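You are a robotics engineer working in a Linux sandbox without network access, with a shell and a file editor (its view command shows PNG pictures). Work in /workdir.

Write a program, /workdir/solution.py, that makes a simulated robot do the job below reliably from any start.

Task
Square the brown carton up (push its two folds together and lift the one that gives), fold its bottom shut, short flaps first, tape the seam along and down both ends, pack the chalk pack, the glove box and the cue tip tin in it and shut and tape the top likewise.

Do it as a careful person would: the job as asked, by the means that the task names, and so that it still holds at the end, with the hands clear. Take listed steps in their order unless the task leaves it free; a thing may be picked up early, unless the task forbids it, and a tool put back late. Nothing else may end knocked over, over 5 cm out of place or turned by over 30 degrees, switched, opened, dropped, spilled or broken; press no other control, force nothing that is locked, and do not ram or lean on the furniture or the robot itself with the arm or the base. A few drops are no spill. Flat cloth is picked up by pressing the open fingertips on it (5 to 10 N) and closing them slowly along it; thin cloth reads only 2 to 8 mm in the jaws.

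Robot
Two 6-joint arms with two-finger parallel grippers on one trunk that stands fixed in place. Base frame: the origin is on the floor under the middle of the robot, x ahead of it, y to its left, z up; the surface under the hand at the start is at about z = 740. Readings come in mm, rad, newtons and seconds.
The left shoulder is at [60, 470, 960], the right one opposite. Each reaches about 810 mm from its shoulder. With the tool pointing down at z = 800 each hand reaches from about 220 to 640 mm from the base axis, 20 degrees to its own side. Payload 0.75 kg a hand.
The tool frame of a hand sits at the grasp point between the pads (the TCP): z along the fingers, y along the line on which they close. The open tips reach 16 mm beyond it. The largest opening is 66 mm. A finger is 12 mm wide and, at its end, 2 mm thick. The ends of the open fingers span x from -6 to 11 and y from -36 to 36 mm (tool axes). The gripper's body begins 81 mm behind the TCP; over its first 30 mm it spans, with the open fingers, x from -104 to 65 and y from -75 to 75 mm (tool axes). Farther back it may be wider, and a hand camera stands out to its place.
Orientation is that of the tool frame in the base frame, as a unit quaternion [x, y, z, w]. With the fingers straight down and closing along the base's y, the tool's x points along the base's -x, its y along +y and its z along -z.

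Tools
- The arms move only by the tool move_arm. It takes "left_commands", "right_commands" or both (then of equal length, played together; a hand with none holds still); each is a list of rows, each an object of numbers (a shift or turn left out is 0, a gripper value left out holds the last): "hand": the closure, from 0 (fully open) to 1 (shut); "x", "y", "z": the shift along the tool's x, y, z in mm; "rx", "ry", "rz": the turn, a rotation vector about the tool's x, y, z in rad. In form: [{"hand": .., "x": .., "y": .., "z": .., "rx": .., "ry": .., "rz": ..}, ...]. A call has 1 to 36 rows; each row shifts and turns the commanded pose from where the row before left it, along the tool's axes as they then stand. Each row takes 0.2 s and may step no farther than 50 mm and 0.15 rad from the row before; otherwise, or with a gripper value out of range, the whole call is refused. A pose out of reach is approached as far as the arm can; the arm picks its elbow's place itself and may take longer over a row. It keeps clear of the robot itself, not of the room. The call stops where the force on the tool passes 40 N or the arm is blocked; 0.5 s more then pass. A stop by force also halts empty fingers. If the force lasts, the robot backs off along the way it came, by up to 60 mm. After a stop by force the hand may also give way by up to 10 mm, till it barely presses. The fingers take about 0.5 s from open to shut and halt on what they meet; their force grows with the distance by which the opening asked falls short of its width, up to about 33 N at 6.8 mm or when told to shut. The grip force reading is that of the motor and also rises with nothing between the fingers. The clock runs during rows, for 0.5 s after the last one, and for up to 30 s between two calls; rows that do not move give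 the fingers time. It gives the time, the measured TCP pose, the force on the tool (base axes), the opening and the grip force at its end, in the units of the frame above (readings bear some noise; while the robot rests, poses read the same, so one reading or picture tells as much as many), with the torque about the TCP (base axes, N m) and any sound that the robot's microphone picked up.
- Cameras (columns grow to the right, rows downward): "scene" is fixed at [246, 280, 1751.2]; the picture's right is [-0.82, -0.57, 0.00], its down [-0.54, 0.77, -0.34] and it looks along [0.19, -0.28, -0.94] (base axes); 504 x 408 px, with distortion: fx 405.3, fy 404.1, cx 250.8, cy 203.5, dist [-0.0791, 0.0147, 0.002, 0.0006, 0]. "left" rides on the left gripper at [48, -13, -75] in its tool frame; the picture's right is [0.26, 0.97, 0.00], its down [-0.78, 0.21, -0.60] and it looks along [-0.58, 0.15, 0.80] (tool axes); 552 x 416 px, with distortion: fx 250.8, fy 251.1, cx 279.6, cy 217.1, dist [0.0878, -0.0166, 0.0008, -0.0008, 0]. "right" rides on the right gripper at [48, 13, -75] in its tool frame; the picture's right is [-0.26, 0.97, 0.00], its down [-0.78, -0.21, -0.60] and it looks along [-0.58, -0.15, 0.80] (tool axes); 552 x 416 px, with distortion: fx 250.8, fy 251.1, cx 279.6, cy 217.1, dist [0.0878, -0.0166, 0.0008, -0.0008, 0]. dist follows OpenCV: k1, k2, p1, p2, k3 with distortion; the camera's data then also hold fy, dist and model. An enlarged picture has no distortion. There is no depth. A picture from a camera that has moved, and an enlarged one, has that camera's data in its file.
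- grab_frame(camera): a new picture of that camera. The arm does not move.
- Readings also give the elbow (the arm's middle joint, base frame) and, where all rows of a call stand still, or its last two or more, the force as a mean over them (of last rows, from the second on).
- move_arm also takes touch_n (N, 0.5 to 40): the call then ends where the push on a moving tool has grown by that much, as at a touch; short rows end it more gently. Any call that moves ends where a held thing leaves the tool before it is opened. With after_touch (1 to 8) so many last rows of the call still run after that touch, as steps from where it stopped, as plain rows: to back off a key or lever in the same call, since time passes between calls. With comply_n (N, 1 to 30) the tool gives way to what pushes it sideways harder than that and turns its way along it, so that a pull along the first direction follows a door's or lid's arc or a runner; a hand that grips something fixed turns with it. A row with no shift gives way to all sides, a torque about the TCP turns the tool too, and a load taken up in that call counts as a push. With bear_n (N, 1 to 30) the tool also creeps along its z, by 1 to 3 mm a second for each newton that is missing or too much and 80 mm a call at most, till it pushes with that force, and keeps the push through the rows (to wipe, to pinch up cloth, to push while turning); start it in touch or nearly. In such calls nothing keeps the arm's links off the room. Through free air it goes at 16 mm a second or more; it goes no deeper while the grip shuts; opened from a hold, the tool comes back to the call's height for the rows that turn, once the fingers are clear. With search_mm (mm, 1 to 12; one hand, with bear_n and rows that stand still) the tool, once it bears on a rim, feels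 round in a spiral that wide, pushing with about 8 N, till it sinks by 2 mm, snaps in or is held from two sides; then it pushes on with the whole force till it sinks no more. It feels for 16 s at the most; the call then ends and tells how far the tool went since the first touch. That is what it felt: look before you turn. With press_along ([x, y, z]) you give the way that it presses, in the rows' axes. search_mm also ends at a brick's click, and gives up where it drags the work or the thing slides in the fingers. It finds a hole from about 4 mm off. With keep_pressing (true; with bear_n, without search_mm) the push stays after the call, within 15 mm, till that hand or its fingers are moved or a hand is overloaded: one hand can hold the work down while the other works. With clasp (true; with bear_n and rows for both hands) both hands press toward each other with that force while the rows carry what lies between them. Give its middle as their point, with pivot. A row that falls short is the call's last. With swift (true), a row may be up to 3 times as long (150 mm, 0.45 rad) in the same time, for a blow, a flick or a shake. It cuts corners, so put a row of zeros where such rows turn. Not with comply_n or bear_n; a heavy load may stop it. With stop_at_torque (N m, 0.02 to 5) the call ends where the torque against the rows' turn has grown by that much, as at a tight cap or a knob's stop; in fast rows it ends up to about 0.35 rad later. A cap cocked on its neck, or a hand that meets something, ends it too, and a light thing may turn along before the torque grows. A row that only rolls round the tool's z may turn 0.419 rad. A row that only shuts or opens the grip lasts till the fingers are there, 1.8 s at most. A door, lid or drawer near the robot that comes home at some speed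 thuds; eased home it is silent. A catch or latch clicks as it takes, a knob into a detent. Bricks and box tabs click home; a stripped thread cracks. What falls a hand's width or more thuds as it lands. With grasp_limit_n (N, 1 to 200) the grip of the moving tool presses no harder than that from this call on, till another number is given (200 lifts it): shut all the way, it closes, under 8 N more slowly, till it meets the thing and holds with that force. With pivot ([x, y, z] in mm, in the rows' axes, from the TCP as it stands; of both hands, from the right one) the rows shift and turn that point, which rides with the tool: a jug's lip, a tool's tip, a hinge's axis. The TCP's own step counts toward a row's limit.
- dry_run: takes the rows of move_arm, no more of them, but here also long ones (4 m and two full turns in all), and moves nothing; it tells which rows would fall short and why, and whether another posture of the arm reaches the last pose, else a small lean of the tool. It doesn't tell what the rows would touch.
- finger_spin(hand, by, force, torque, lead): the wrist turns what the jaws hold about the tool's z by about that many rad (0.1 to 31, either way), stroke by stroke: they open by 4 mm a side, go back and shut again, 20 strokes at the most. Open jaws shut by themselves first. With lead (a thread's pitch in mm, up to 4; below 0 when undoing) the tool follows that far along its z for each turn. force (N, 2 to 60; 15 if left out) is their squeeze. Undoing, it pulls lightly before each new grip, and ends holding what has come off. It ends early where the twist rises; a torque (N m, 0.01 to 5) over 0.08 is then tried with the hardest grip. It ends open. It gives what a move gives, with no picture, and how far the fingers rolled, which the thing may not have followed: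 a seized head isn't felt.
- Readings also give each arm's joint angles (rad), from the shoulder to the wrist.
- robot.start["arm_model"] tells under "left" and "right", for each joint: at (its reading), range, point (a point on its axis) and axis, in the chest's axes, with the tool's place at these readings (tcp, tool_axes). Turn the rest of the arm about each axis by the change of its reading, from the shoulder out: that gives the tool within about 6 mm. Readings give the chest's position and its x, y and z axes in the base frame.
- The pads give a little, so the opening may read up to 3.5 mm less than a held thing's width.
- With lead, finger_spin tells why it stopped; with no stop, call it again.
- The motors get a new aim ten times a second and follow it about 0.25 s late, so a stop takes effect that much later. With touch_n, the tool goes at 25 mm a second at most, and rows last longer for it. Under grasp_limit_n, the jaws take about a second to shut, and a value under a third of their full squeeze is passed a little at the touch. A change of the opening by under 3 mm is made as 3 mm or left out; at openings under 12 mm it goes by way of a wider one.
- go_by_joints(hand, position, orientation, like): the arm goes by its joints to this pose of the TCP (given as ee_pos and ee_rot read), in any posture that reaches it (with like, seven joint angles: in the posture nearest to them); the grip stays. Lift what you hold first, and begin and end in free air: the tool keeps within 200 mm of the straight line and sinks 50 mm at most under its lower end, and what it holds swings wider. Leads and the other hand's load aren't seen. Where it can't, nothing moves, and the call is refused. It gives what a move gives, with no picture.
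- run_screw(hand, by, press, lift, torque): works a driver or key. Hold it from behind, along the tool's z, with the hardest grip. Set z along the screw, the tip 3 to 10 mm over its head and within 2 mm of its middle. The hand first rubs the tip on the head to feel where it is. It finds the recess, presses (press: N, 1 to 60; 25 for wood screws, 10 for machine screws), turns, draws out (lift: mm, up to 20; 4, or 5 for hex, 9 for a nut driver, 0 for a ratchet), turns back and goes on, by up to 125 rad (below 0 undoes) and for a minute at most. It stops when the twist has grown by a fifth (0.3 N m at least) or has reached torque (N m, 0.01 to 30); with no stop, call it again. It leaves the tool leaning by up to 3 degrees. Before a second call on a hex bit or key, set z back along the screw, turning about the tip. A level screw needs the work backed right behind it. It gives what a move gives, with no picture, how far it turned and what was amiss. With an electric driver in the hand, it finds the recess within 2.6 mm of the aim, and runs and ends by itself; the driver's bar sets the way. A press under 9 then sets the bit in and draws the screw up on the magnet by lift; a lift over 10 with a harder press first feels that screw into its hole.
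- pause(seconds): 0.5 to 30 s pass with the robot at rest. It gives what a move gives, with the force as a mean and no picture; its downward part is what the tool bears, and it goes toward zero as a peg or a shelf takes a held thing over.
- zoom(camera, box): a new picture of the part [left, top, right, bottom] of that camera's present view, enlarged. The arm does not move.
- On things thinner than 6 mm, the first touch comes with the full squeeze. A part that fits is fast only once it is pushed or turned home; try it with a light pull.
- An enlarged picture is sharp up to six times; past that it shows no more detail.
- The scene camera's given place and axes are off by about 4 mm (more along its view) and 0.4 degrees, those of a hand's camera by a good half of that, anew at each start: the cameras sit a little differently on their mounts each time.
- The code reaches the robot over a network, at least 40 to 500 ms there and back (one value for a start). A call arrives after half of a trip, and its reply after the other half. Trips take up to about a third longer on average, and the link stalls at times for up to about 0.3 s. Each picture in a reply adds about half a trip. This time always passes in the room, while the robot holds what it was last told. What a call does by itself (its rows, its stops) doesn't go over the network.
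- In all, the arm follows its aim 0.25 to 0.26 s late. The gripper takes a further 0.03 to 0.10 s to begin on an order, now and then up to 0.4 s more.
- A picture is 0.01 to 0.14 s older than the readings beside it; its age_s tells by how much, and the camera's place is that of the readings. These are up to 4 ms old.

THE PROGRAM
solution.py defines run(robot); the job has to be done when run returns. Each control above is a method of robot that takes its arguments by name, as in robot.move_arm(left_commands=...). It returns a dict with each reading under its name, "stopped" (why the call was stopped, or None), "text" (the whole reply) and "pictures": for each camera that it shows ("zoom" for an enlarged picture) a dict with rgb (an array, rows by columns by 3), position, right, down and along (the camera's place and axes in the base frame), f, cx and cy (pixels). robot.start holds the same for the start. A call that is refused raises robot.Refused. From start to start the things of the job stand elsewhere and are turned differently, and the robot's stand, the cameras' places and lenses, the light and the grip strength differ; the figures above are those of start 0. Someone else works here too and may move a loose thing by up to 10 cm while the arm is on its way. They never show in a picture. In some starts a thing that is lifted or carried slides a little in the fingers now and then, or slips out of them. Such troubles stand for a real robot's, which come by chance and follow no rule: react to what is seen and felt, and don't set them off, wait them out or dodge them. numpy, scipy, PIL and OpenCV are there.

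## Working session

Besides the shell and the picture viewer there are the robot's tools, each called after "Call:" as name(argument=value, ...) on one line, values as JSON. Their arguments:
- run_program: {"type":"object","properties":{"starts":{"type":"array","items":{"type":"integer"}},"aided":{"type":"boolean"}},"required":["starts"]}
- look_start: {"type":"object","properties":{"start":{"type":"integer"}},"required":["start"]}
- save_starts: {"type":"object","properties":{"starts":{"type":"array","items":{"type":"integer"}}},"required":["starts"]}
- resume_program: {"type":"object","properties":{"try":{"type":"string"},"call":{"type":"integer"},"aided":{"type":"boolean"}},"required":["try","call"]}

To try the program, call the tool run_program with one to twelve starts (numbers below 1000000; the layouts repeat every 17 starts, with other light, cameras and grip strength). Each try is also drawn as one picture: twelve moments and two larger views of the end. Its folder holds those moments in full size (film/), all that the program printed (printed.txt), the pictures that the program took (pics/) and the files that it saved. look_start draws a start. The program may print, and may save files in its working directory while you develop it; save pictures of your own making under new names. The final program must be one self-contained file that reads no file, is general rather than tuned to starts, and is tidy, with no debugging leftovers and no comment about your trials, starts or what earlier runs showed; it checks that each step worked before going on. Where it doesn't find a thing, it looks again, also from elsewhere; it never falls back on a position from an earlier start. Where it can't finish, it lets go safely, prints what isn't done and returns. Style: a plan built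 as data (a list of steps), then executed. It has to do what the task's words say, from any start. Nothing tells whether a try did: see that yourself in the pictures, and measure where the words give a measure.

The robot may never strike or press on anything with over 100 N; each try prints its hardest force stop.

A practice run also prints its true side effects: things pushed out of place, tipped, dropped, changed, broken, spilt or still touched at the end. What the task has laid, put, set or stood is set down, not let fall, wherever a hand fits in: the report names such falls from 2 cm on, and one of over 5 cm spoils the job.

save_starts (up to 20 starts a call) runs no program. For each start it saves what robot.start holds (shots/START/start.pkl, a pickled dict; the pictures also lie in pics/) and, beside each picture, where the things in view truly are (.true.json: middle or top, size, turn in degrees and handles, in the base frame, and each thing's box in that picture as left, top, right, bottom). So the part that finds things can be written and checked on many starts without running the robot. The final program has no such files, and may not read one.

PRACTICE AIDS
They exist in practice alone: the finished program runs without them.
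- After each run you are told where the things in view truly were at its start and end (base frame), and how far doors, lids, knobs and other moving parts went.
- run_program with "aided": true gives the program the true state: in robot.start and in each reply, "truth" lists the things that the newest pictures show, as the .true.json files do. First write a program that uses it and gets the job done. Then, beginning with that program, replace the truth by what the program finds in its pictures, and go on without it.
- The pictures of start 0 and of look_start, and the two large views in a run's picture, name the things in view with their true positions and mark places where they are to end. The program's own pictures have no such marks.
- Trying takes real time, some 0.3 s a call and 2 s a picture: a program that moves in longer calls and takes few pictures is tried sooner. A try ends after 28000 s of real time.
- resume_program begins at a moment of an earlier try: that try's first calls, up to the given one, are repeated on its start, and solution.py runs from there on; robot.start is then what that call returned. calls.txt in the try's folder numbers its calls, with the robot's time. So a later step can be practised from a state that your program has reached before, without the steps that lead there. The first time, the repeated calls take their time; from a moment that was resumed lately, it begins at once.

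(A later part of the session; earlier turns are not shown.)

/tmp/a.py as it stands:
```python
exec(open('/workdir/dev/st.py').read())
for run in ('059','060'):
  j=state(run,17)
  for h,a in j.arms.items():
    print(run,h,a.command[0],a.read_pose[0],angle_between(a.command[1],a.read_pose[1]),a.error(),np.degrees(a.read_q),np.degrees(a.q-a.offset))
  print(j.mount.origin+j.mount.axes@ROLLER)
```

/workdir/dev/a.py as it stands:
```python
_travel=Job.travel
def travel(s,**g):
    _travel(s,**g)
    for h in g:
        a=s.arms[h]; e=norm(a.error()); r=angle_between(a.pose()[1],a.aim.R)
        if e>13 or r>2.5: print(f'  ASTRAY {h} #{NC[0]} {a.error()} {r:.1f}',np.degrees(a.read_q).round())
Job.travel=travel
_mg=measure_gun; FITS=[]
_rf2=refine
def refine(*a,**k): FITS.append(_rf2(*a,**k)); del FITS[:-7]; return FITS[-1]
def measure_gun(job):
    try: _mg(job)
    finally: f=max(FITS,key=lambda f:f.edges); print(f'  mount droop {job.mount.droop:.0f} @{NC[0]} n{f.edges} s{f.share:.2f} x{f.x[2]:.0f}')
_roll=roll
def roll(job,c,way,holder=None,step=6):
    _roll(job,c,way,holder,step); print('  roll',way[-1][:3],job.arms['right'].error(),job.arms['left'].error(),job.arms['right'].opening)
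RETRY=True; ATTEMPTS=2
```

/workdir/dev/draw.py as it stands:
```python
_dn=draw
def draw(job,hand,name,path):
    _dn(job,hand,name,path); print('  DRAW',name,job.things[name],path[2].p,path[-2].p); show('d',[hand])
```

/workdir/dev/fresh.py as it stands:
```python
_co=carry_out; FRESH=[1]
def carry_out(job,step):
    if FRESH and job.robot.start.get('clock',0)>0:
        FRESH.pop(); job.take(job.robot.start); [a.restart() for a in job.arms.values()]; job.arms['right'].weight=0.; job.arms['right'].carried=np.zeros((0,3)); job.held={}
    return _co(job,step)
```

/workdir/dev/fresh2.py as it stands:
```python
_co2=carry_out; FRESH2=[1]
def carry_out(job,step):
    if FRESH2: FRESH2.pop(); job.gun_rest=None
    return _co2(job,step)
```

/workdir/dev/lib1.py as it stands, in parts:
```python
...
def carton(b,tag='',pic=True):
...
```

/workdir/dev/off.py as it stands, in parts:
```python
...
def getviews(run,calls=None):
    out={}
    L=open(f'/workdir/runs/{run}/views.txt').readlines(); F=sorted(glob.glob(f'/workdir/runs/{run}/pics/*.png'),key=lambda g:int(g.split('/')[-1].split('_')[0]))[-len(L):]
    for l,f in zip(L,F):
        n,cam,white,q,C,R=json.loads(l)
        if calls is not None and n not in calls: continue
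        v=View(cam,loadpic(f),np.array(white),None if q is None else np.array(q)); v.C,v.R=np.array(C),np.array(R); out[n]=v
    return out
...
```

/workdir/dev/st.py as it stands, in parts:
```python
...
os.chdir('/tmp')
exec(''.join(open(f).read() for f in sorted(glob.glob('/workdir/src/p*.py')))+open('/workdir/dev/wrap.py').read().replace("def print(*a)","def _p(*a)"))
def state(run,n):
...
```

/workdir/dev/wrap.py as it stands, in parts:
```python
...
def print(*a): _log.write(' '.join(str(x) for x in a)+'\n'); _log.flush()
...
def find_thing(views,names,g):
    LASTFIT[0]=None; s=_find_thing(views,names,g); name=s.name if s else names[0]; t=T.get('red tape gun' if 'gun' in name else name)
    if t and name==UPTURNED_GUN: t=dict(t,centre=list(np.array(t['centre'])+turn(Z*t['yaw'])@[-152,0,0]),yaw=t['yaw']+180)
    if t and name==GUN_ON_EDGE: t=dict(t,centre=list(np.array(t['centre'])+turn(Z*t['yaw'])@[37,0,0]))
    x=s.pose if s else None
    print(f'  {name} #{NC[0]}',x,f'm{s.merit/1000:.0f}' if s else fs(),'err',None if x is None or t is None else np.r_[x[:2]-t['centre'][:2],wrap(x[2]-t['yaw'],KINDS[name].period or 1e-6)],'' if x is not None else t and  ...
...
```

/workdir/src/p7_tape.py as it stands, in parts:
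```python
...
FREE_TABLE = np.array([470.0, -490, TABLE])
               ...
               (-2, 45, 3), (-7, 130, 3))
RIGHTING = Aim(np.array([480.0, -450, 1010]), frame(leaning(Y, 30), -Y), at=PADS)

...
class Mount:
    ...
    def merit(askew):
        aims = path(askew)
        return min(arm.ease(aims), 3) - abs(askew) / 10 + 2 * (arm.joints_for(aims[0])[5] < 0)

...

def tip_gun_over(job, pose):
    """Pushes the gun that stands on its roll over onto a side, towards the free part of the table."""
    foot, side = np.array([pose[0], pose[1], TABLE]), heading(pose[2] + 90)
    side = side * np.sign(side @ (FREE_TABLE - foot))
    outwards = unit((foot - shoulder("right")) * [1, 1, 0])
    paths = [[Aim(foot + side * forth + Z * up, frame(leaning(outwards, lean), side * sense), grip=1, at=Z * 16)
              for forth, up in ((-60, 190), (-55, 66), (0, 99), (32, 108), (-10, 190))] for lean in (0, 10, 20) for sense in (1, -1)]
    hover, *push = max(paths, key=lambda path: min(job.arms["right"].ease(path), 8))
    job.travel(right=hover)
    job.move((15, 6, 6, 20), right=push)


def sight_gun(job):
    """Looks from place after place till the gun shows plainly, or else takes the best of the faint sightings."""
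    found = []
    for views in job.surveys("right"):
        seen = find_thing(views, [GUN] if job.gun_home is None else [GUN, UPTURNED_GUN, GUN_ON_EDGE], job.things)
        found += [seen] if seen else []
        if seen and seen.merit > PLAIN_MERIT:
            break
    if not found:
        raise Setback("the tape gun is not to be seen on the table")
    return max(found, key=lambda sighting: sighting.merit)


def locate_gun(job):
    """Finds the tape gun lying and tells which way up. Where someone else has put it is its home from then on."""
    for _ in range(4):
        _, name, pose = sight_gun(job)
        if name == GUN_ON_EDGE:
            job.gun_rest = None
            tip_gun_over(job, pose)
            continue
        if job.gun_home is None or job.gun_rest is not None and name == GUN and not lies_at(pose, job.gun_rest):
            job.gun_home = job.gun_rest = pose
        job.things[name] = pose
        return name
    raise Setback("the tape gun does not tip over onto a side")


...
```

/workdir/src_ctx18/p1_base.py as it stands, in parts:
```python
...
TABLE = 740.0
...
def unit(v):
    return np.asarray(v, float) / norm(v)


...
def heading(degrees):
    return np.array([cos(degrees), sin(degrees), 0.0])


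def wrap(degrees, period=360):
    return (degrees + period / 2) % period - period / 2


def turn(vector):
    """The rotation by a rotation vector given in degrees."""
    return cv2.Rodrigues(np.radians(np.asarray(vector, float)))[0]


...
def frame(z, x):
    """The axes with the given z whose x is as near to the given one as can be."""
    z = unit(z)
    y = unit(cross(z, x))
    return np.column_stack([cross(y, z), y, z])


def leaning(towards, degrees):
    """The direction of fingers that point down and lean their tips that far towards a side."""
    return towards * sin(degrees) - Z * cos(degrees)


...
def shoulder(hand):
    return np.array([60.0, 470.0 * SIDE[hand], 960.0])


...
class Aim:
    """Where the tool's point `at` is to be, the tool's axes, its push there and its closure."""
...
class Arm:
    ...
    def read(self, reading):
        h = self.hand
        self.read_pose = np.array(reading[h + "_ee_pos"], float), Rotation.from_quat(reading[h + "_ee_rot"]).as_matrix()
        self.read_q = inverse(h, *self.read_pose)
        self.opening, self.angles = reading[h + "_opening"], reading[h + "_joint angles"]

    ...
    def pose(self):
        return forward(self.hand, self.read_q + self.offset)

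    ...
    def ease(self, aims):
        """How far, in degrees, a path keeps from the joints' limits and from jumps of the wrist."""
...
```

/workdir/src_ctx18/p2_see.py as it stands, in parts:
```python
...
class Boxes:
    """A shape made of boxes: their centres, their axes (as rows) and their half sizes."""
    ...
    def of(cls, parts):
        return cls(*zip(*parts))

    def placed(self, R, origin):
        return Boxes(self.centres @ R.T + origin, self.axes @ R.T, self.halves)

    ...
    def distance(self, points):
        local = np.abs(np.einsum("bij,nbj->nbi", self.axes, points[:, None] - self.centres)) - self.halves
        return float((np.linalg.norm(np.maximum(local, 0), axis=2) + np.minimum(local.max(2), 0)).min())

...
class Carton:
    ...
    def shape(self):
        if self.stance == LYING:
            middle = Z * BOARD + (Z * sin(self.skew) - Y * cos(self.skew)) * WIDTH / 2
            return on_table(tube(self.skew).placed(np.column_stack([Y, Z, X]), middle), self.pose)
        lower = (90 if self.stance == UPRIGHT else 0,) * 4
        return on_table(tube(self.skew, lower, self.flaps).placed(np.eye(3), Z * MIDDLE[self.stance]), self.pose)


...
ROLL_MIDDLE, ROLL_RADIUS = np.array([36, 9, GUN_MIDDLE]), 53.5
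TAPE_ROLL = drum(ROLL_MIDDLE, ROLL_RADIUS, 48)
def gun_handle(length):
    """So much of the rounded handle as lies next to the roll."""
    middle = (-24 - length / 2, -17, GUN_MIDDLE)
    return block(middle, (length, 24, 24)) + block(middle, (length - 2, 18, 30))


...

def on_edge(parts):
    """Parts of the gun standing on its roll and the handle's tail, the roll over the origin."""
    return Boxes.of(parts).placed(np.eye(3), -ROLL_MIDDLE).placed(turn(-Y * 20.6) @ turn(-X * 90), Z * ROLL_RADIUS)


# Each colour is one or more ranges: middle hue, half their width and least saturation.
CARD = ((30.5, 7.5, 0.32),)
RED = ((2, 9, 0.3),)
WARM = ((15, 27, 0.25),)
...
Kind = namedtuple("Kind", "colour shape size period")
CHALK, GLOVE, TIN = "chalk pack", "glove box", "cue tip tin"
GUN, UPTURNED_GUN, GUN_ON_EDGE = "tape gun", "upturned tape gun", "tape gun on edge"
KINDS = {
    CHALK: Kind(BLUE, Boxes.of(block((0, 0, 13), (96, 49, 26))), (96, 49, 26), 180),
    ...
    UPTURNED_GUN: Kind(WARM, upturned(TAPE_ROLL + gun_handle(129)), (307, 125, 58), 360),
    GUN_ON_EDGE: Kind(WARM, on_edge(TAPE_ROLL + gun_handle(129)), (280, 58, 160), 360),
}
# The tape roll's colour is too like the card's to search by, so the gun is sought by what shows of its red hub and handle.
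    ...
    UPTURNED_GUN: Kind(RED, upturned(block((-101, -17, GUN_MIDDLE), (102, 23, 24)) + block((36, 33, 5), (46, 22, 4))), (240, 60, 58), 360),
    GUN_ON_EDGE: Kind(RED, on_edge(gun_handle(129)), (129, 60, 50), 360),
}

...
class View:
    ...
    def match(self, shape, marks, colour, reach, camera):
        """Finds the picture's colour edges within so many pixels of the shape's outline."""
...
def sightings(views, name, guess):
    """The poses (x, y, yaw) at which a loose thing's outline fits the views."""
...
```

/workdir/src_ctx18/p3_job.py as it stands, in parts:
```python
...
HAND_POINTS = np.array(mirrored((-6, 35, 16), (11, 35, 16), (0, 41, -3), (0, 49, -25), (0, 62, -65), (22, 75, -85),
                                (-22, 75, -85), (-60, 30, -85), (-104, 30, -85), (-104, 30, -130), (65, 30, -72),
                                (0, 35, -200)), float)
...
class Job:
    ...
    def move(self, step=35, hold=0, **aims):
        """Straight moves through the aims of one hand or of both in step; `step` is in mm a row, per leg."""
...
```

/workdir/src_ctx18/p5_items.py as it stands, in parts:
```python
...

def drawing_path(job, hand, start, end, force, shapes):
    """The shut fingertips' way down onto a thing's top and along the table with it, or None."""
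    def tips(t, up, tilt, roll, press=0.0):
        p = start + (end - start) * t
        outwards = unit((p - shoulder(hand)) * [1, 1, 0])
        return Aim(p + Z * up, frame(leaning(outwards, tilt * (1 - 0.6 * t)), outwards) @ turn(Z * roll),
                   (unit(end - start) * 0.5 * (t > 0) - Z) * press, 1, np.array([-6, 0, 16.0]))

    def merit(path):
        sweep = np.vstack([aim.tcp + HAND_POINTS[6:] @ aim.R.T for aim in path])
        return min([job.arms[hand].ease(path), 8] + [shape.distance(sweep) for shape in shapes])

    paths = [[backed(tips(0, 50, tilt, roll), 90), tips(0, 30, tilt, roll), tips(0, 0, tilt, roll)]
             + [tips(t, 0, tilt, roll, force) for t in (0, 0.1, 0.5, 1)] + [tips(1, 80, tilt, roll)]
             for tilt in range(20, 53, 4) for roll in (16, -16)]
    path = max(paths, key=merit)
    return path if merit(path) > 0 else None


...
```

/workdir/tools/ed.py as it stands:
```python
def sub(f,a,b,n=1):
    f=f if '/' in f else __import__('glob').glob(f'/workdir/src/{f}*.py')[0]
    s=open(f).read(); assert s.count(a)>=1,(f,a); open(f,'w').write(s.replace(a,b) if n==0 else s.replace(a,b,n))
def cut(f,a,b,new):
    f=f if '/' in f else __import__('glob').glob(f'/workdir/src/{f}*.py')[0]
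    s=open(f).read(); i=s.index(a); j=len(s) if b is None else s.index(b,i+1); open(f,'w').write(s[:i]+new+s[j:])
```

View /tmp/m.png

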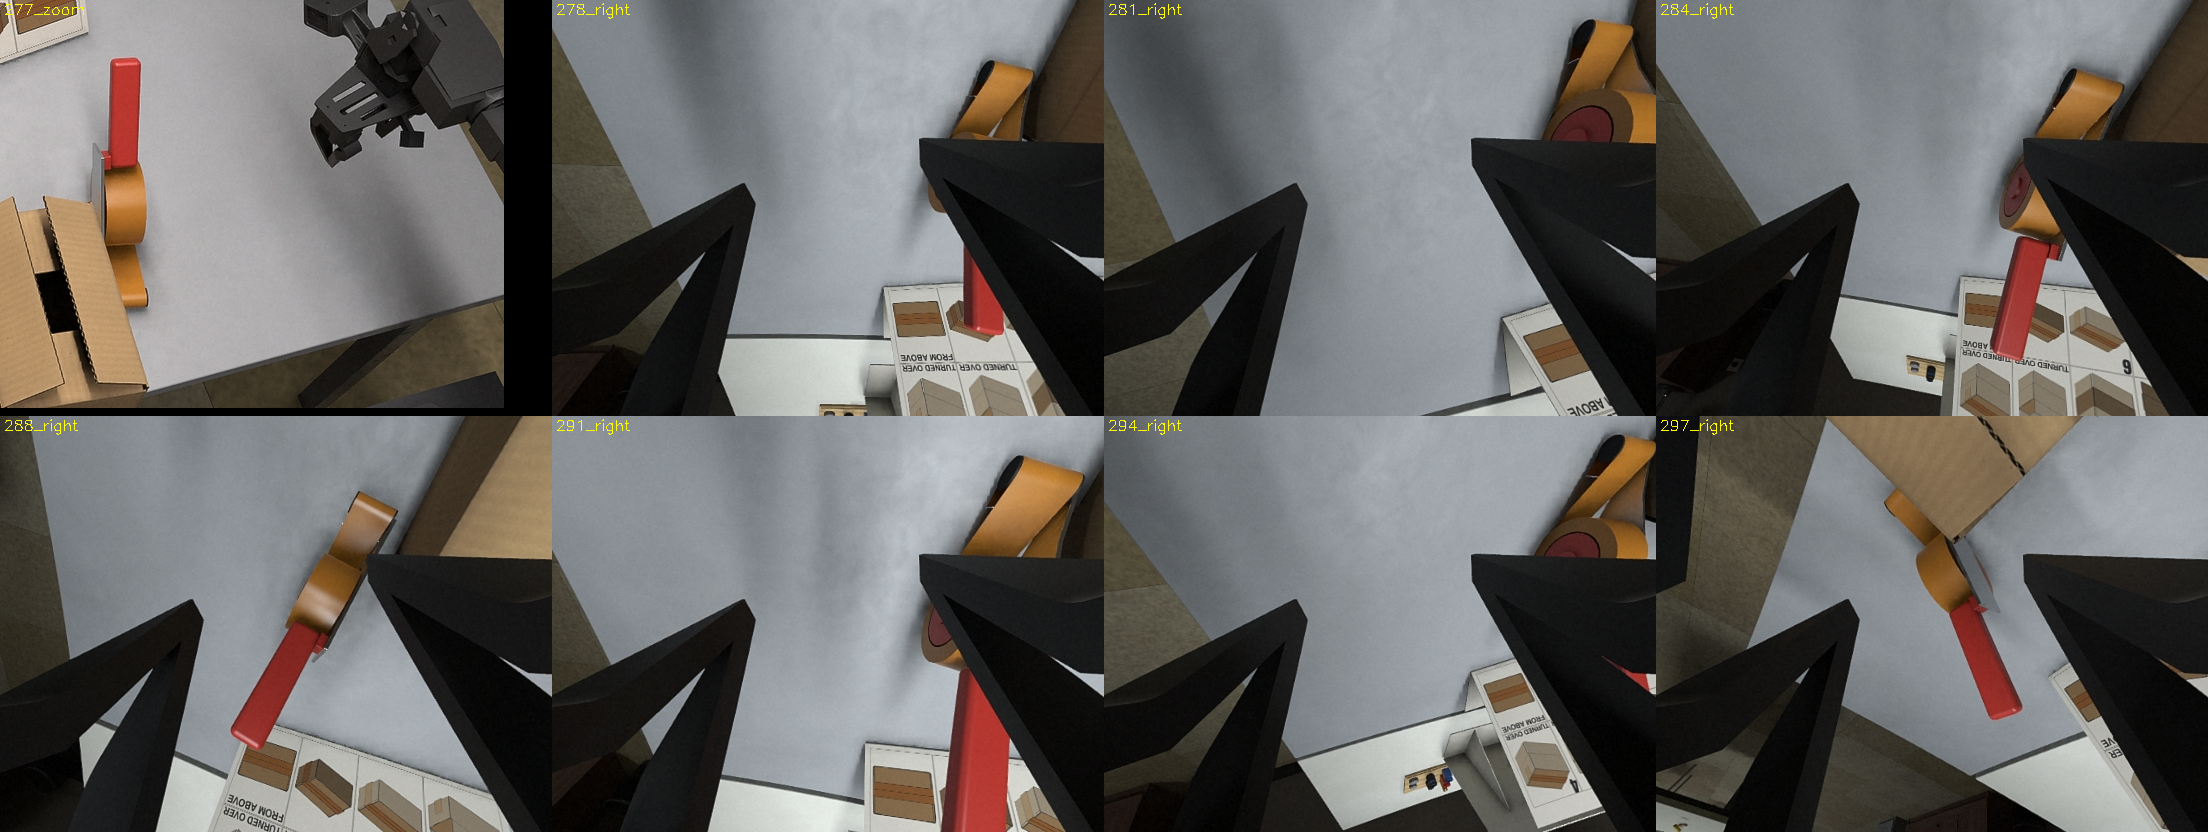

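```bash
cd /workdir; python3 - <<'E'
exec(open('tools/ed.py').read())
cut('p2','def on_edge(parts):','# Each colour is one','''def on_edge(parts, pitch, height):
    """Parts of the gun standing on a narrow side, the roll's middle that high over the origin."""
    return Boxes.of(parts).placed(np.eye(3), -ROLL_MIDDLE).placed(turn(-Y * pitch) @ turn(-X * 90), Z * height)


''')
sub('p2','''GUN, UPTURNED_GUN, GUN_ON_EDGE = "tape gun", "upturned tape gun", "tape gun on edge"
''','''GUN, UPTURNED_GUN = "tape gun", "upturned tape gun"
# The gun's pitch, the height of its roll and that of its handle when it stands on a narrow side.
ON_EDGE = {"tape gun on its roll and tail": (20.6, ROLL_RADIUS, 50),
           "tape gun on its roll and roller": (-49.4, ROLL_RADIUS, 205),
           "tape gun on its roller and tail": (174, 60.5, 35)}
''')
sub('p2','''    GUN_ON_EDGE: Kind(WARM, on_edge(TAPE_ROLL + gun_handle(129)), (280, 58, 160), 360),
''','''    **{name: Kind(WARM, on_edge(TAPE_ROLL + gun_handle(129), pitch, height), (280, 58, 160), 360)
       for name, (pitch, height, _) in ON_EDGE.items()},
''')
sub('p2','''    GUN_ON_EDGE: Kind(RED, on_edge(gun_handle(129)), (129, 60, 50), 360),
''','''    **{name: Kind(RED, on_edge(gun_handle(129), pitch, height), (129, 60, top), 360)
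       for name, (pitch, height, top) in ON_EDGE.items()},
''')
sub('p7','[GUN, UPTURNED_GUN, GUN_ON_EDGE]','[GUN, UPTURNED_GUN, *ON_EDGE]')
sub('p7','if name == GUN_ON_EDGE:','if name in ON_EDGE:')
sub('dev/wrap.py',"""    if t and name==GUN_ON_EDGE: t=dict(t,centre=list(np.array(t['centre'])+turn(Z*t['yaw'])@[37,0,0]))""","""    if t and name in ON_EDGE: t=dict(t,centre=list(np.array(t['centre'])+turn(Z*t['yaw'])@[30,0,0]))""")
E
grep -n GUN_ON_EDGE src/* dev/wrap.py
cat > dev/t90.py <<'E'
exec(open('/workdir/dev/off.py').read())
import re
def test(run,lo=0,hi=9999):
    calls=[]
    for l in open(f'/workdir/runs/{run}/log.txt'):
        m=re.match(r'\s+(upturned tape gun|tape gun on edge|tape gun) #(\d+) (.*)',l)
        if m and lo<=int(m[2])<=hi: calls.append((int(m[2]),l.strip()[:100]))
    V=getviews(run,{c+d for c,_ in calls for d in(0,-1)})
    for c,l in calls:
        views=[V[k] for k in(c-1,c) if k in V]; t=time.time()
        r=[(n[-16:],round(s.merit/1000),s.pose.round()) for n in [GUN,UPTURNED_GUN,*ON_EDGE] for s in sightings(views,n,None)]
        print(run,l,f'\n     {time.time()-t:.1f}s',sorted(r,key=lambda v:-v[1])[:3],flush=True)
for a in sys.argv[1:]:
    a=a.split(':'); test(a[0],*map(int,a[1:]))
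E
python3 dev/t90.py 114_start108:0:260 113_start108:260:345 111_start102:250:260 084_start13:236:300
```

```text
114_start108 tape gun #237 None n21 s0.44 d4.5 err None [ 526. -280.  827.] 
     0.7s [(' roll and roller', 676, array([ 500., -277.,  169.])), (' roller and tail', 63, array([ 705., -172.,    7.]))]
114_start108 tape gun #240 None n67 s0.56 d5.4 err None [ 526. -280.  827.] 
     0.7s []
114_start108 tape gun #243 [ 909.2 -203.9  171.8] m199 err [383.2  76.1   3.8] 
     0.8s [(' roll and roller', 934, array([ 498., -275.,  169.])), ('tape gun', 199, array([ 909., -204.,  172.]))]
114_start108 tape gun #246 [ 706.2 -331.3  -32.6] m277 err [180.2 -51.3 159.4] 
     0.5s [(' roll and roller', 468, array([ 497., -275.,  169.])), ('tape gun', 277, array([ 706., -331.,  -33.])), ('ts roll and tail', 268, array([ 511., -275.,  164.]))]
114_start108 tape gun #249 None n6 s0.60 d9.2 err None [ 526. -280.  827.] 
     0.8s [(' roll and roller', 794, array([ 499., -276.,  169.]))]
114_start108 tape gun #252 None n82 s0.59 d2.6 err None [ 526. -280.  827.] 
     0.7s [(' roll and roller', 581, array([ 501., -277.,  169.]))]
114_start108 tape gun on edge #255 [ 702.5 -391.5  -26.4] m287 err [ 212.7 -119.2  165.6] 
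     0.9s [(' roll and roller', 677, array([ 503., -276.,  169.])), ('ts roll and tail', 287, array([ 702., -391.,  -26.]))]
114_start108 tape gun #258 None n19 s0.59 d5.1 err None [ 526. -280.  827.] 
     0.7s [(' roll and roller', 657, array([ 500., -276.,  169.]))]
113_start108 tape gun #260 None n64 s0.53 d3.5 err None [ 526. -280.  827.] 
     0.0s []
113_start108 tape gun #263 None n31 s0.79 d4.6 err None [ 526. -280.  827.] 
     0.0s []
113_start108 tape gun on edge #266 [ 499.3 -276.5  166.4] m363 err [ 9.5 -4.2 -1.6] 
     0.6s [(' roll and roller', 251, array([ 472., -305.,  154.]))]
113_start108 upturned tape gun #271 [ 680.8 -271.6  177.1] m235 err [  41.2  116.  -156.9] 
     0.0s []
113_start108 tape gun on edge #289 [ 821.6 -278.   -11.9] m167 err [ 351.9   26.8 -165.9] 
     0.7s [('pturned tape gun', 166, array([ 535., -477.,  143.]))]
113_start108 tape gun #292 [ 734.1 -253.9    3.6] m230 err [ 231.1   67.1 -150.4] 
     0.5s []
113_start108 tape gun #295 None n25 s0.45 d3.7 err None [ 503. -321.  827.] 
     0.7s [(' roll and roller', 912, array([ 480., -315.,  154.])), ('tape gun', 222, array([ 729., -257.,    3.]))]
113_start108 tape gun #298 None n43 s0.60 d8.5 err None [ 503. -321.  827.] 
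     0.8s [(' roll and roller', 492, array([ 481., -314.,  154.]))]
113_start108 tape gun #301 None n30 s0.59 d4.6 err None [ 503. -321.  827.] 
     0.9s [(' roll and roller', 956, array([ 477., -313.,  154.]))]
113_start108 tape gun #304 [ 658.  -412.6  -31.4] m296 err [155.  -91.6 174.6] 
     0.8s [(' roll and roller', 591, array([ 474., -309.,  155.])), ('tape gun', 301, array([ 660., -412.,  -31.])), (' roller and tail', 251, array([ 480., -320.,  -32.]))]
113_start108 tape gun #312 None n48 s0.55 d3.1 err None [ 502. -321.  827.] 
     0.8s [('ts roll and tail', 654, array([ 534., -334.,  155.]))]
113_start108 tape gun #315 None n32 s0.49 d8.3 err None [ 502. -321.  827.] 
     0.8s [('pturned tape gun', 505, array([ 674., -445.,   14.]))]
113_start108 tape gun #318 None n31 s0.61 d4.6 err None [ 502. -321.  827.] 
     0.8s [('pturned tape gun', 292, array([ 677., -441.,   14.])), (' roll and roller', 75, array([ 516., -463., -118.]))]
113_start108 tape gun #321 [ 592.6 -375.9  150.6] m108 err [ 90.6 -54.9  -3.4] 
     1.0s []
113_start108 tape gun on edge #329 [ 537.3 -333.9  155. ] m693 err [-8.5 -0.1  1. ] 
     0.8s [('ts roll and tail', 296, array([ 510., -458.,   20.])), (' roller and tail', 213, array([ 505., -456., -158.]))]
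113_start108 upturned tape gun #334 [ 672.  -446.2   13.7] m503 err [-8.5 -1.  -0.3] 
     1.0s [('tape gun', 1054, array([ 489., -471.,    4.]))]
113_start108 upturned tape gun #342 [ 635.6 -463.3   12.4] m730 err [-7.5 -2.5 -0.6] 
     0.0s []
113_start108 upturned tape gun #345 [ 635.3 -463.3   12.6] m526 err [-7.8 -2.5 -0.4] 
     0.4s []
111_start102 tape gun on edge #252 [ 387.4 -417.8   -4.1] m460 err [ 3.5  1.1 -1.1] 
     0.5s [('ts roll and tail', 460, array([ 387., -418.,   -4.])), (' roller and tail', 186, array([ 379., -442.,  167.]))]
111_start102 tape gun #257 [ 333.  -521.3  -24.9] m1213 err [1.  0.7 1.1] 
     0.7s [('tape gun', 1213, array([ 333., -521.,  -25.])), ('pturned tape gun', 374, array([ 183., -527., -178.]))]
111_start102 tape gun #260 [ 334.5 -522.2  -24.8] m1394 err [ 2.5 -0.2  1.2] 
     0.7s [('tape gun', 1392, array([ 335., -522.,  -25.])), ('tape gun', 715, array([ 393., -559.,  113.])), ('pturned tape gun', 408, array([ 184., -527., -178.]))]
084_start13 upturned tape gun #240 [ 497.9 -584.6  -33.7] m284 err [-9.  -6.1 -1.7] 
     0.6s [('pturned tape gun', 284, array([ 498., -585.,  -34.]))]
084_start13 upturned tape gun #243 [ 498.  -584.6  -33.7] m288 err [-8.9 -6.1 -1.7] 
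     0.6s [('pturned tape gun', 288, array([ 498., -585.,  -34.]))]
084_start13 upturned tape gun #246 [ 500.6 -582.1  -32.6] m413 err [-6.3 -3.6 -0.6] 
     0.8s [('pturned tape gun', 420, array([ 500., -582.,  -33.]))]
084_start13 tape gun #263 [ 491.7 -462.2    6.3] m1543 err [-3.3 -4.2  0.3] 
     0.9s [('tape gun', 1569, array([ 492., -462.,    6.])), ('tape gun', 388, array([ 560., -466.,  141.])), ('pturned tape gun', 321, array([ 356., -525., -153.]))]
084_start13 tape gun #266 [ 491.7 -462.3    6.3] m1589 err [-3.3 -4.3  0.3] 
     0.8s [('tape gun', 1582, array([ 492., -462.,    6.])), ('tape gun', 384, array([ 561., -465.,  141.])), ('pturned tape gun', 315, array([ 356., -526., -153.]))]
084_start13 tape gun #269 [ 490.6 -463.     6.3] m1256 err [-4.4 -5.   0.3] 
     0.9s [('tape gun', 1256, array([ 491., -463.,    6.])), (' roller and tail', 128, array([ 521., -476., -173.]))]
084_start13 tape gun on edge #285 [ 448.9 -541.8   89.3] m405 err [-5.1 -2.8 -0.7] 
     0.5s [('ts roll and tail', 405, array([ 449., -542.,   89.])), (' roller and tail', 183, array([ 470., -541.,  -98.]))]
084_start13 tape gun on edge #290 [ 504.9 -547.7   76.1] m629 err [-6.  -2.6  0.1] 
     0.9s [('ts roll and tail', 629, array([ 505., -548.,   76.]))]
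084_start13 upturned tape gun #295 [ 433.6 -700.7  -66.6] m178 err [-9.6 -4.9 -1.6] 
     0.4s [('pturned tape gun', 178, array([ 435., -700.,  -66.]))]
084_start13 upturned tape gun #298 [ 432.5 -700.1  -66.8] m252 err [-10.7  -4.3  -1.8] 
     0.4s [('pturned tape gun', 261, array([ 433., -700.,  -67.]))]
084_start13 upturned tape gun #300 [ 433.2 -698.8  -66.6] m345 err [-10.   -3.1  -1.6] 
     0.4s [('pturned tape gun', 325, array([ 435., -698.,  -66.])), ('ts roll and tail', 29, array([ 343., -533.,  112.]))]
```

```bash
cd /workdir; python3 - <<'E'
exec(open('tools/ed.py').read())
sub('p5','''def drawing_path(job, hand, start, end, force, shapes):''','''def path_room(job, hand, path, shapes):
    """How freely a shut hand runs a path: the least of its joint margin and its clearance from the shapes."""
    sweep = np.vstack([aim.tcp + HAND_POINTS[6:] @ aim.R.T for aim in path])
    return min([job.arms[hand].ease(path), 8] + [shape.distance(sweep) for shape in shapes])


def drawing_path(job, hand, start, end, force, shapes):''')
sub('p5','''    def merit(path):
        sweep = np.vstack([aim.tcp + HAND_POINTS[6:] @ aim.R.T for aim in path])
        return min([job.arms[hand].ease(path), 8] + [shape.distance(sweep) for shape in shapes])

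''','')
sub('p5','''    path = max(paths, key=merit)
    return path if merit(path) > 0 else None''','''    path = max(paths, key=lambda path: path_room(job, hand, path, shapes))
    return path if path_room(job, hand, path, shapes) > 0 else None''')
cut('p7','def tip_gun_over(job, pose):','def sight_gun','''def tip_gun_over(job, pose):
    """Pushes the gun that stands on a narrow side over, towards the free part of the table."""
    foot, side = np.array([pose[0], pose[1], TABLE]), heading(pose[2] + 90)
    side = side * np.sign(side @ (FREE_TABLE - foot))
    outwards = unit((foot - shoulder("right")) * [1, 1, 0])
    paths = [[Aim(foot + side * forth + Z * up, frame(leaning(way, lean), side * sense), grip=1, at=Z * 16)
              for forth, up in TIPPING] for way in (outwards, -side) for lean in (0, 10, 20, 30) for sense in (1, -1)]
    hover, *push = max(paths, key=lambda path: path_room(job, "right", path, [job.carton.shape()]))
    job.travel(right=hover)
    job.move((15, 6, 6, 20), right=push)


''')
sub('p7','RIGHTING = ','TIPPING = ((-55, 190), (-55, 66), (0, 99), (32, 108), (-10, 190))\nRIGHTING = ')
E
tools/mk.sh dev/a.py dev/draw.py dev/tilt.py dev/fresh.py dev/fresh2.py "ATTEMPTS=3" "LAST=8"
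```

```text
(no output)
```

Call:
resume_program(try="113_start108", call=227, aided=true)

```text
start 108: the program ran to its end; ended at 760 s after 132 calls; force stops 0; side effects: none; picture: runs/115_start108/film.png
truly, at the start (base frame, mm): brown carton middle [455.0, -55.0, 742.0], turned -90.0 degrees; chalk pack middle [668.0, 146.0, 753.0], turned 9.0 degrees; brown carton inside top [410.0, -55.0, 818.0], turned -90.0 degrees; glove box middle [440.0, 253.0, 756.0], turned 138.0 degrees; cue tip tin middle [547.0, 111.0, 752.0], turned -84.0 degrees; brown carton back bottom flap middle [366.0, -205.0, 751.0], turned to 0.0 degrees (shut 90.0, open 0.0); brown carton front bottom flap middle [366.0, -55.0, 742.0], turned to 0.0 degrees (shut 90.0, open 0.0); brown carton back wall middle [455.0, -205.0, 751.0], turned to 178.0 degrees (shut 90.0, open 0.0); brown carton left bottom flap middle [370.0, -20.0, 748.0], turned to 0.0 degrees (shut 90.0, open 0.0); brown carton left wall middle [455.0, -20.0, 748.0], turned to 2.0 degrees (shut 90.0, open 0.0); brown carton back top flap middle [544.0, -205.0, 751.0], turned to 0.0 degrees (shut 90.0, open 0.0); brown carton front top flap middle [544.0, -55.0, 742.0], turned to 0.0 degrees (shut 90.0, open 0.0); brown carton left top flap middle [540.0, -20.0, 748.0], turned to 0.0 degrees (shut 90.0, open 0.0); red tape gun middle [484.0, -463.0, 769.0], turned 5.0 degrees
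truly, at the end (base frame, mm): brown carton middle [366.0, -195.0, 866.0], turned -1.0 degrees; chalk pack middle [532.0, 429.0, 753.0], turned -30.0 degrees; brown carton inside top [368.0, -119.0, 911.0], turned -1.0 degrees; glove box middle [440.0, 253.0, 756.0], turned 138.0 degrees; cue tip tin middle [529.0, 311.0, 752.0], turned -95.0 degrees; brown carton right bottom flap middle [445.0, -119.0, 913.0], turned to 90.1 degrees (shut 90.0, open 0.0); brown carton right wall middle [483.0, -121.0, 866.0], turned to 87.4 degrees (shut 90.0, open 0.0); brown carton left bottom flap middle [297.0, -119.0, 913.0], turned to 90.0 degrees (shut 90.0, open 0.0); brown carton left wall middle [259.0, -116.0, 866.0], turned to 87.4 degrees (shut 90.0, open 0.0); brown carton back bottom flap middle [375.0, -80.0, 917.0], turned to 90.3 degrees (shut 90.0, open 0.0); brown carton front bottom flap middle [367.0, -157.0, 917.0], turned to 90.3 degrees (shut 90.0, open 0.0); brown carton back wall middle [376.0, -42.0, 866.0], turned to 92.6 degrees (shut 90.0, open 0.0); brown carton right top flap middle [483.0, -121.0, 782.0], turned to 0.1 degrees (shut 90.0, open 0.0); brown carton left top flap middle [259.0, -116.0, 782.0], turned to -0.0 degrees (shut 90.0, open 0.0); brown carton back top flap middle [376.0, -43.0, 778.0], turned to 2.1 degrees (shut 90.0, open 0.0); red tape gun middle [493.0, -462.0, 769.0], turned 4.0 degrees
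truly, parts that move: brown carton back bottom flap turns from 90 (shut) to 0 (open) degrees: 0 at the start, 0 to 90.3 on the way, 90.3 at the end; brown carton front bottom flap turns from 90 (shut) to 0 (open) degrees: 0 at the start, 0 to 90.3 on the way, 90.3 at the end; brown carton back wall turns from 90 (shut) to 0 (open) degrees: 178 at the start, 92.5 to 178 on the way, 92.6 at the end; brown carton left bottom flap turns from 90 (shut) to 0 (open) degrees: 0 at the start, 0 to 90 on the way, 90 at the end; brown carton left wall turns from 90 (shut) to 0 (open) degrees: 2 at the start, 2 to 87.6 on the way, 87.4 at the end; brown carton back top flap turns from 90 (shut) to 0 (open) degrees: 0 at the start, 0 to 4.5 on the way, 2.1 at the end; brown carton front top flap turns from 90 (shut) to 0 (open) degrees: 0 at the start, -1.3 to 0.8 on the way, 0.6 at the end; brown carton left top flap turns from 90 (shut) to 0 (open) degrees: 0 at the start, 0 to 0 on the way, -0 at the end
```

```bash
cd /workdir; cut -c1-200 runs/115_start108/log.txt
```

```text
== 6 tape the bottom t=447 #228
  carton #234 [ 352.7 -126.8   -3.5   91.8   52.2   88.    51.1   88. ] n190 s0.95 d1.4  err [-5.4 -1.5 -0.5]  bB=53 fB=53 lB=89 rB=90 bW=93 lW=87 rW=87
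  tape gun on its roll and roller #237 [ 499.7 -276.6  168.7] m696 err [ 3.1 -2.9  0.7] 
  tape gun on its roll and tail #242 [ 542.1 -313.5 -112. ] m690 err [-9.7 -6.7  0. ] 
  tape gun #247 [ 463.  -239.9 -135.9] m334 err [-8.   0.1  1.1] 
  tape gun #250 [ 466.1 -241.9 -143.4] m461 err [-4.9 -1.9 -6.4] 
  DRAW tape gun [ 466.1 -241.9 -143.4] [ 442.6 -270.6  794.5] [ 450.  -490.   794.5]
  d t=513 r aim[ 450.  -490.   874.5] err[-1.1 -3.7 -2.4] re0.9 F[-0.6 -1.1 -3.7] op0.0
  tape gun #259 [ 488.4 -482.7 -166.1] m1857 err [-6.6 -0.7  0.9] 
  tape gun #262 [ 487.3 -482.3 -166.3] m1779 err [-7.7 -0.3  0.7] 
  mount droop 67 @271 n55 s0.98 x1
  carton #274 [ 343.9 -117.3   -1.9   92.4   51.6   88.    51.7   88. ] n138 s0.96 d0.9  err [-4.8 -1.   0.1]  bB=53 fB=53 lB=89 rB=90 bt=2 bW=93 lW=87
  carton #277 [ 343.9 -117.3   -2.3   91.9   56.2   88.    52.9   88. ] n112 s0.96 d1.9  err [-4.8 -1.  -0.3]  bB=53 fB=53 lB=89 rB=90 bt=2 bW=93 lW=87
Setback while trying to tape the bottom: the carton has been moved
  tape gun #288 [ 481.6 -461.7    4.6] m2377 err [-6.4  0.3  0.6] 
  carton #292 [ 344.3 -116.2   -2.1   91.8   55.4   88.    51.3   88. ] n197 s0.98 d1.4  err [-4.4  0.1 -0.1]  bB=53 fB=53 lB=89 rB=90 bW=93 lW=87
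  carton #296 [ 343.2 -116.5   -2.2   92.2   53.5   88.    52.9   88. ] n82 s1.00 d0.9  err [-5.5 -0.2 -0.2]  bB=53 fB=53 lB=89 rB=90 bt=2 bW=93 lW=87 rW=87
  carton #303 [ 363.4 -126.8   -2.2   91.7   53.7   88.    51.2   88. ] n229 s0.97 d1.4  err [-4.3 -0.5 -0.2]  bB=53 fB=53 lB=89 rB=90 bW=92 lW=88 rW=88
  tape gun #306 [ 481.4 -461.5    4.6] m2396 err [-6.6  0.5  0.6] 
  tape gun #309 [ 481.9 -461.4    5.4] m1671 err [-6.1  0.6  1.4] 
  mount droop 64 @318 n56 s0.92 x1
  carton #321 [ 363.3 -126.4   -2.2   92.2   51.3   87.8   52.2   88. ] n163 s0.95 d0.8  err [-4.4 -0.1 -0.2]  bB=53 fB=53 lB=89 rB=90 bW=92 lW=88
  SOUND heard 666.7 rip
  G far #326 true tilt 2 axis -5 lean 12 roller [124.   -4.7 -38. ] handle_y -13 | read tilt -0.2 axis 0.2 roller_y -10 handle_y -5 marg 33
  SOUND heard 674.6 rip, rip, rip, rip
  G 65 #328 true tilt 1 axis -0 lean 35 roller [55.  -2.9  9.4] handle_y -6 | read tilt -1.1 axis -1.2 roller_y -8 handle_y 2 marg 50
  SOUND heard 685.7 rip, rip
  G mid #331 true tilt 1 axis -0 lean 38 roller [-10.6  -0.4   8.9] handle_y -3 | read tilt -0.8 axis -1.4 roller_y -5 handle_y 4 marg 53
  SOUND heard 689.1 rip, rip
  G -70 #333 true tilt 1 axis -0 lean 41 roller [-76.1   1.    9. ] handle_y -3 | read tilt -0.8 axis -1.0 roller_y -4 handle_y 4 marg 59
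  SOUND heard 701.0 rip, rip
  G -126 #336 true tilt 1 axis 2 lean 53 roller [-126.8    7.4  -49.6] handle_y -1 | read tilt -0.6 axis -2.2 roller_y -6 handle_y 6 marg 47
  SOUND heard 705.7 snap
== 7 lay the tape gun down t=716 #340
  tape gun #351 [ 486.7 -461.6    4.6] m2412 err [-6.3  0.4  0.6] 
== 8 check the bottom's tape t=748 #351
  carton #355 [ 363.5 -119.2   -1.2   92.    90.    90.    90.    90. ] n240 s0.92 d1.4  err [-3.9 -0.9 -0.2]  bB=90 fB=90 lB=90 rB=90 bW=93 lW=87 rW=87
== end t=758 #359
```

```bash
cd /workdir; cat src/p1_base.py src/p4_steps.py
```

```text
"""Square up a flat carton, fold and tape its bottom, pack three things, fold and tape its top.

Lengths are in mm, forces in N, joint angles in rad and all other angles in degrees.
"""
from collections import namedtuple
from contextlib import suppress
from dataclasses import dataclass, field, replace
from functools import lru_cache
from itertools import dropwhile, product

import cv2
import numpy as np
from scipy.spatial.transform import Rotation

X, Y, Z = np.eye(3)
ZERO = np.zeros(3)
SIDE = {"left": 1, "right": -1}
TABLE = 740.0


class Setback(Exception):
    """A step did not go as it should."""


# ---------------------------------------------------------------- geometry

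def cos(degrees):
    return np.cos(np.radians(degrees))


def sin(degrees):
    return np.sin(np.radians(degrees))


def norm(v):
    return float(np.linalg.norm(v))


def unit(v):
    return np.asarray(v, float) / norm(v)


def cross(a, b):
    return np.array([a[1] * b[2] - a[2] * b[1], a[2] * b[0] - a[0] * b[2], a[0] * b[1] - a[1] * b[0]])


def heading(degrees):
    return np.array([cos(degrees), sin(degrees), 0.0])


def wrap(degrees, period=360):
    return (degrees + period / 2) % period - period / 2


def turn(vector):
    """The rotation by a rotation vector given in degrees."""
    return cv2.Rodrigues(np.radians(np.asarray(vector, float)))[0]


def angle_between(A, B):
    return np.degrees(np.arccos(np.clip((np.trace(A.T @ B) - 1) / 2, -1, 1)))


def frame(z, x):
    """The axes with the given z whose x is as near to the given one as can be."""
    z = unit(z)
    y = unit(cross(z, x))
    return np.column_stack([cross(y, z), y, z])


def leaning(towards, degrees):
    """The direction of fingers that point down and lean their tips that far towards a side."""
    return towards * sin(degrees) - Z * cos(degrees)


# ---------------------------------------------------------------- kinematics

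UPPER_ARM, FOREARM, HAND = np.array([59.55, 0.0, 300.0]), 300.0, 199.7
JOINT_LOW = np.radians([-175, -104, 22, -175, 6, -175])
JOINT_HIGH = np.radians([175, 70, 178, 175, 126, 175])
JOINT_STIFFNESS = np.array([80.0, 450, 350, 60, 90, 15])
JOINT_FRICTION = np.array([0.004, 0.0095, 0.009, 0.004, 0.004, 0.007])
JOINT_SAG = np.array([0, 0.0355, 0.038, 0.11, 0.075, 0])


def shoulder(hand):
    return np.array([60.0, 470.0 * SIDE[hand], 960.0])


def about_y(a):
    c, s = np.cos(a), np.sin(a)
    return np.array([[c, 0, s], [0, 1, 0], [-s, 0, c]])


def about_z(a):
    c, s = np.cos(a), np.sin(a)
    return np.array([[c, -s, 0], [s, c, 0], [0, 0, 1]])


def chain(hand, q):
    """The tool's place and axes, and a point on each joint's axis with that axis."""
    waist = about_z(q[0])
    forearm = waist @ about_y(q[1] + q[2])
    rolled = forearm @ about_z(q[3])
    R = rolled @ about_y(q[4]) @ about_z(q[5])
    base = shoulder(hand)
    elbow = base + waist @ about_y(q[1]) @ UPPER_ARM
    wrist = elbow + FOREARM * forearm[:, 2]
    axes = [Z, waist[:, 1], waist[:, 1], forearm[:, 2], rolled[:, 1], R[:, 2]]
    return wrist + HAND * R[:, 2], R, [base, base, elbow, wrist, wrist, wrist], axes


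def forward(hand, q):
    return chain(hand, q)[:2]


def inverse(hand, p, R):
    """The joint angles for a tool pose; out of reach, the elbow leaves its range."""
    d = p - HAND * R[:, 2] - shoulder(hand)
    upper, crook = norm(UPPER_ARM), np.arctan2(UPPER_ARM[0], UPPER_ARM[2])
    bend = np.arccos(np.clip((d @ d - upper ** 2 - FOREARM ** 2) / (2 * upper * FOREARM), -1, 1))
    inner = np.arctan2(FOREARM * np.sin(bend), upper + FOREARM * np.cos(bend))
    arm = [np.arctan2(d[1], d[0]), np.arctan2(norm(d[:2]), d[2]) - inner - crook, bend + crook]
    M = (about_z(arm[0]) @ about_y(arm[1] + arm[2])).T @ R
    return np.array(arm + [np.arctan2(M[1, 2], M[0, 2]), np.arccos(np.clip(M[2, 2], -1, 1)), np.arctan2(M[2, 1], -M[2, 0])])


def joint_margin(q):
    return np.degrees(min((q - JOINT_LOW).min(), (JOINT_HIGH - q).min()))


@dataclass
class Aim:
    """Where the tool's point `at` is to be, the tool's axes, its push there and its closure."""
    p: np.ndarray
    R: np.ndarray
    push: np.ndarray = field(default_factory=ZERO.copy)
    grip: float = None
    at: np.ndarray = field(default_factory=ZERO.copy)

    @property
    def tcp(self):
        return self.p - self.R @ self.at

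    def but(self, shift=ZERO, **changes):
        return replace(self, p=self.p + shift, **changes)

    def towards(self, other, t):
        p = self.tcp + self.R @ other.at
        R = self.R @ Rotation.from_rotvec(Rotation.from_matrix(self.R.T @ other.R).as_rotvec() * t).as_matrix()
        return Aim(p + (other.p - p) * t, R, self.push + (other.push - self.push) * t, other.grip, other.at)

    def rows_to(self, other, step):
        span = max(norm(other.tcp - self.tcp) / step, angle_between(self.R, other.R) / 7,
                   norm(other.push - self.push) / 3, 1)
        return int(np.ceil(span - 1e-6))


class Arm:
    """One arm: turns true tool poses and pushes into rows for its soft, slightly misread joints."""

    def __init__(self, hand, reading):
        self.hand = hand
        self.offset = np.zeros(6)
        self.lag = np.zeros(6)
        self.weight, self.weight_at = 0.0, ZERO
        self.carried = np.zeros((0, 3))
        self.read(reading)
        self.restart()

    def read(self, reading):
        h = self.hand
        self.read_pose = np.array(reading[h + "_ee_pos"], float), Rotation.from_quat(reading[h + "_ee_rot"]).as_matrix()
        self.read_q = inverse(h, *self.read_pose)
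        self.opening, self.angles = reading[h + "_opening"], reading[h + "_joint angles"]

    def restart(self):
        """Go on from where the arm stands; the robot's commanded pose is then known only roughly."""
        self.command, self.anchored = self.read_pose, False
        self.q = self.read_q + self.offset
        self.aim = Aim(*self.pose())

    def trim(self, offset):
        self.q = self.q + offset - self.offset
        self.aim = Aim(*forward(self.hand, self.q))
        self.offset = offset

    def pose(self):
        return forward(self.hand, self.read_q + self.offset)

    def error(self):
        p, R = self.pose()
        return p + R @ self.aim.at - self.aim.p

    def margin(self, q):
        return joint_margin(q - self.offset)

    def joints_for(self, aim):
        return inverse(self.hand, aim.tcp, aim.R)

    def ease(self, aims):
        """How far, in degrees, a path keeps from the joints' limits and from jumps of the wrist."""
        q = self.joints_for(aims[0])
        worst = self.margin(q)
        for a, b in zip(aims, aims[1:]):
            n = a.rows_to(b, 40)
            for k in range(1, n + 1):
                if worst < 0:
                    return worst
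                last, q = q, self.joints_for(a.towards(b, k / n))
                worst = min(worst, self.margin(q), 45 - np.degrees(np.abs(q - last).max()))
        return worst

    def row(self, aim):
        q = self.joints_for(aim)
        if self.margin(q) < -3 or np.abs(q - self.q).max() > 0.8:
            raise Setback(f"the {self.hand} arm cannot reach {np.round(aim.tcp)}")
        self.lag = np.clip(self.lag + (q - self.q) / 0.003, -1, 1)
        self.q, self.aim = q, aim
        p, R, points, axes = chain(self.hand, q)

        def torques(at, force):
            return np.array([axis @ cross(at - point, force) for point, axis in zip(points, axes)]) / 1000

        give = (torques(aim.p, aim.push) + torques(p + R @ self.weight_at, Z * self.weight)) / JOINT_STIFFNESS
        sag = torques(p - R[:, 2] * 120, Z) * JOINT_SAG
        p, R = forward(self.hand, q - self.offset + give + sag + JOINT_FRICTION * self.lag)
        p0, R0 = self.command
        shift, spin = R0.T @ (p - p0), Rotation.from_matrix(R0.T @ R).as_rotvec()
        shift *= 49.5 / max(49.5, norm(shift))
        spin *= 0.149 / max(0.149, norm(spin))
        self.command = p0 + R0 @ shift, R0 @ Rotation.from_rotvec(spin).as_matrix()
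        row = dict(zip(("x", "y", "z", "rx", "ry", "rz"), map(float, [*shift, *spin])))
        if aim.grip is not None:
            row["hand"] = float(aim.grip)
        return row


# ---------------------------------------------------------------- calibration

def survey_postures(job, hand, count, random):
    """Varied, safe postures from which a hand's camera sees the flat carton, in a short order."""
    arm, target, found = job.arms[hand], job.carton_middle(), []
    for _ in range(20000):
        rise = random.uniform(38, 90)
        line = heading(random.uniform(0, 360)) * cos(rise) + Z * sin(rise)
        aim = camera_aim(hand, target + line * random.uniform(260, 400), target, random.uniform(0, 360))
        q = arm.joints_for(aim)
        points = job.hand_points(hand, q)
        if arm.margin(q) > 9 and q[2] < 2.7 and abs(q[3]) < 2.3 and (points[:, 1] * SIDE[hand]).min() > -160 \
                and min(*rooms_left(points, TABLE + 60), elbow_room(hand, q)) > 30:
            found.append((q, aim))
            if len(found) == count:
                break
    q = arm.q
    while found:
        found.sort(key=lambda option: np.abs((option[0] - q) * [2, 2, 2, 1, 1, 0.6]).max())
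        q, aim = found.pop(0)
        yield aim


def calibrate(job):
    """Looks at the flat carton from many sides to learn how far joints and cameras are misread."""
    random = np.random.default_rng(len(job.greys["left"]))
    aside = {hand: gaze(hand, np.array([260.0, 520 * s, 1120]), np.array([400, 380 * s, TABLE])) for hand, s in SIDE.items()}
    job.travel(**aside)
    job.view("scene")

    def overview():
        views = [job.view("scene")] + job.views(job.carton_middle(), 300, ())
        found = find_carton(views, job.carton)
        if not found:
            job.look_out()
            found = job.glance_at_carton()
            job.travel(**aside)
        if not found:
            raise Setback("the flat carton is not to be seen")
        return views[-1], found

    scene, job.carton = overview()
    shape = job.carton.shape()
    seen = [(scene, refine([scene], lambda x: job.carton.given(x).shape(), CARD, job.carton.numbers(),
                           (10, 10, 5) + (0.01,) * 5).matches[0])]
    for hand in SIDE:
        own = []
        for aim in survey_postures(job, hand, 18, random):
            with suppress(Setback):
                job.travel(**{hand: aim})
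                view = job.view(hand)
                match = edges_of(view, shape)
                own += [(view, match)] if match else []
        job.travel(**{hand: aside[hand]})
        if len(own) < 9:
            raise Setback(f"the {hand} camera saw too little of the carton")
        seen += own
    if norm(overview()[1].pose - job.carton.pose) > 3:
        raise Setback("the carton was moved during the survey")
    pose, trims, residual = fit_trims(*zip(*seen), job.carton)
    if residual > 0.7:
        raise Setback("the views of the carton disagree")
    job.carton.pose, job.trims = pose, trims
    for hand, arm in job.arms.items():
        arm.trim(np.radians(trims[hand][6:]))
```

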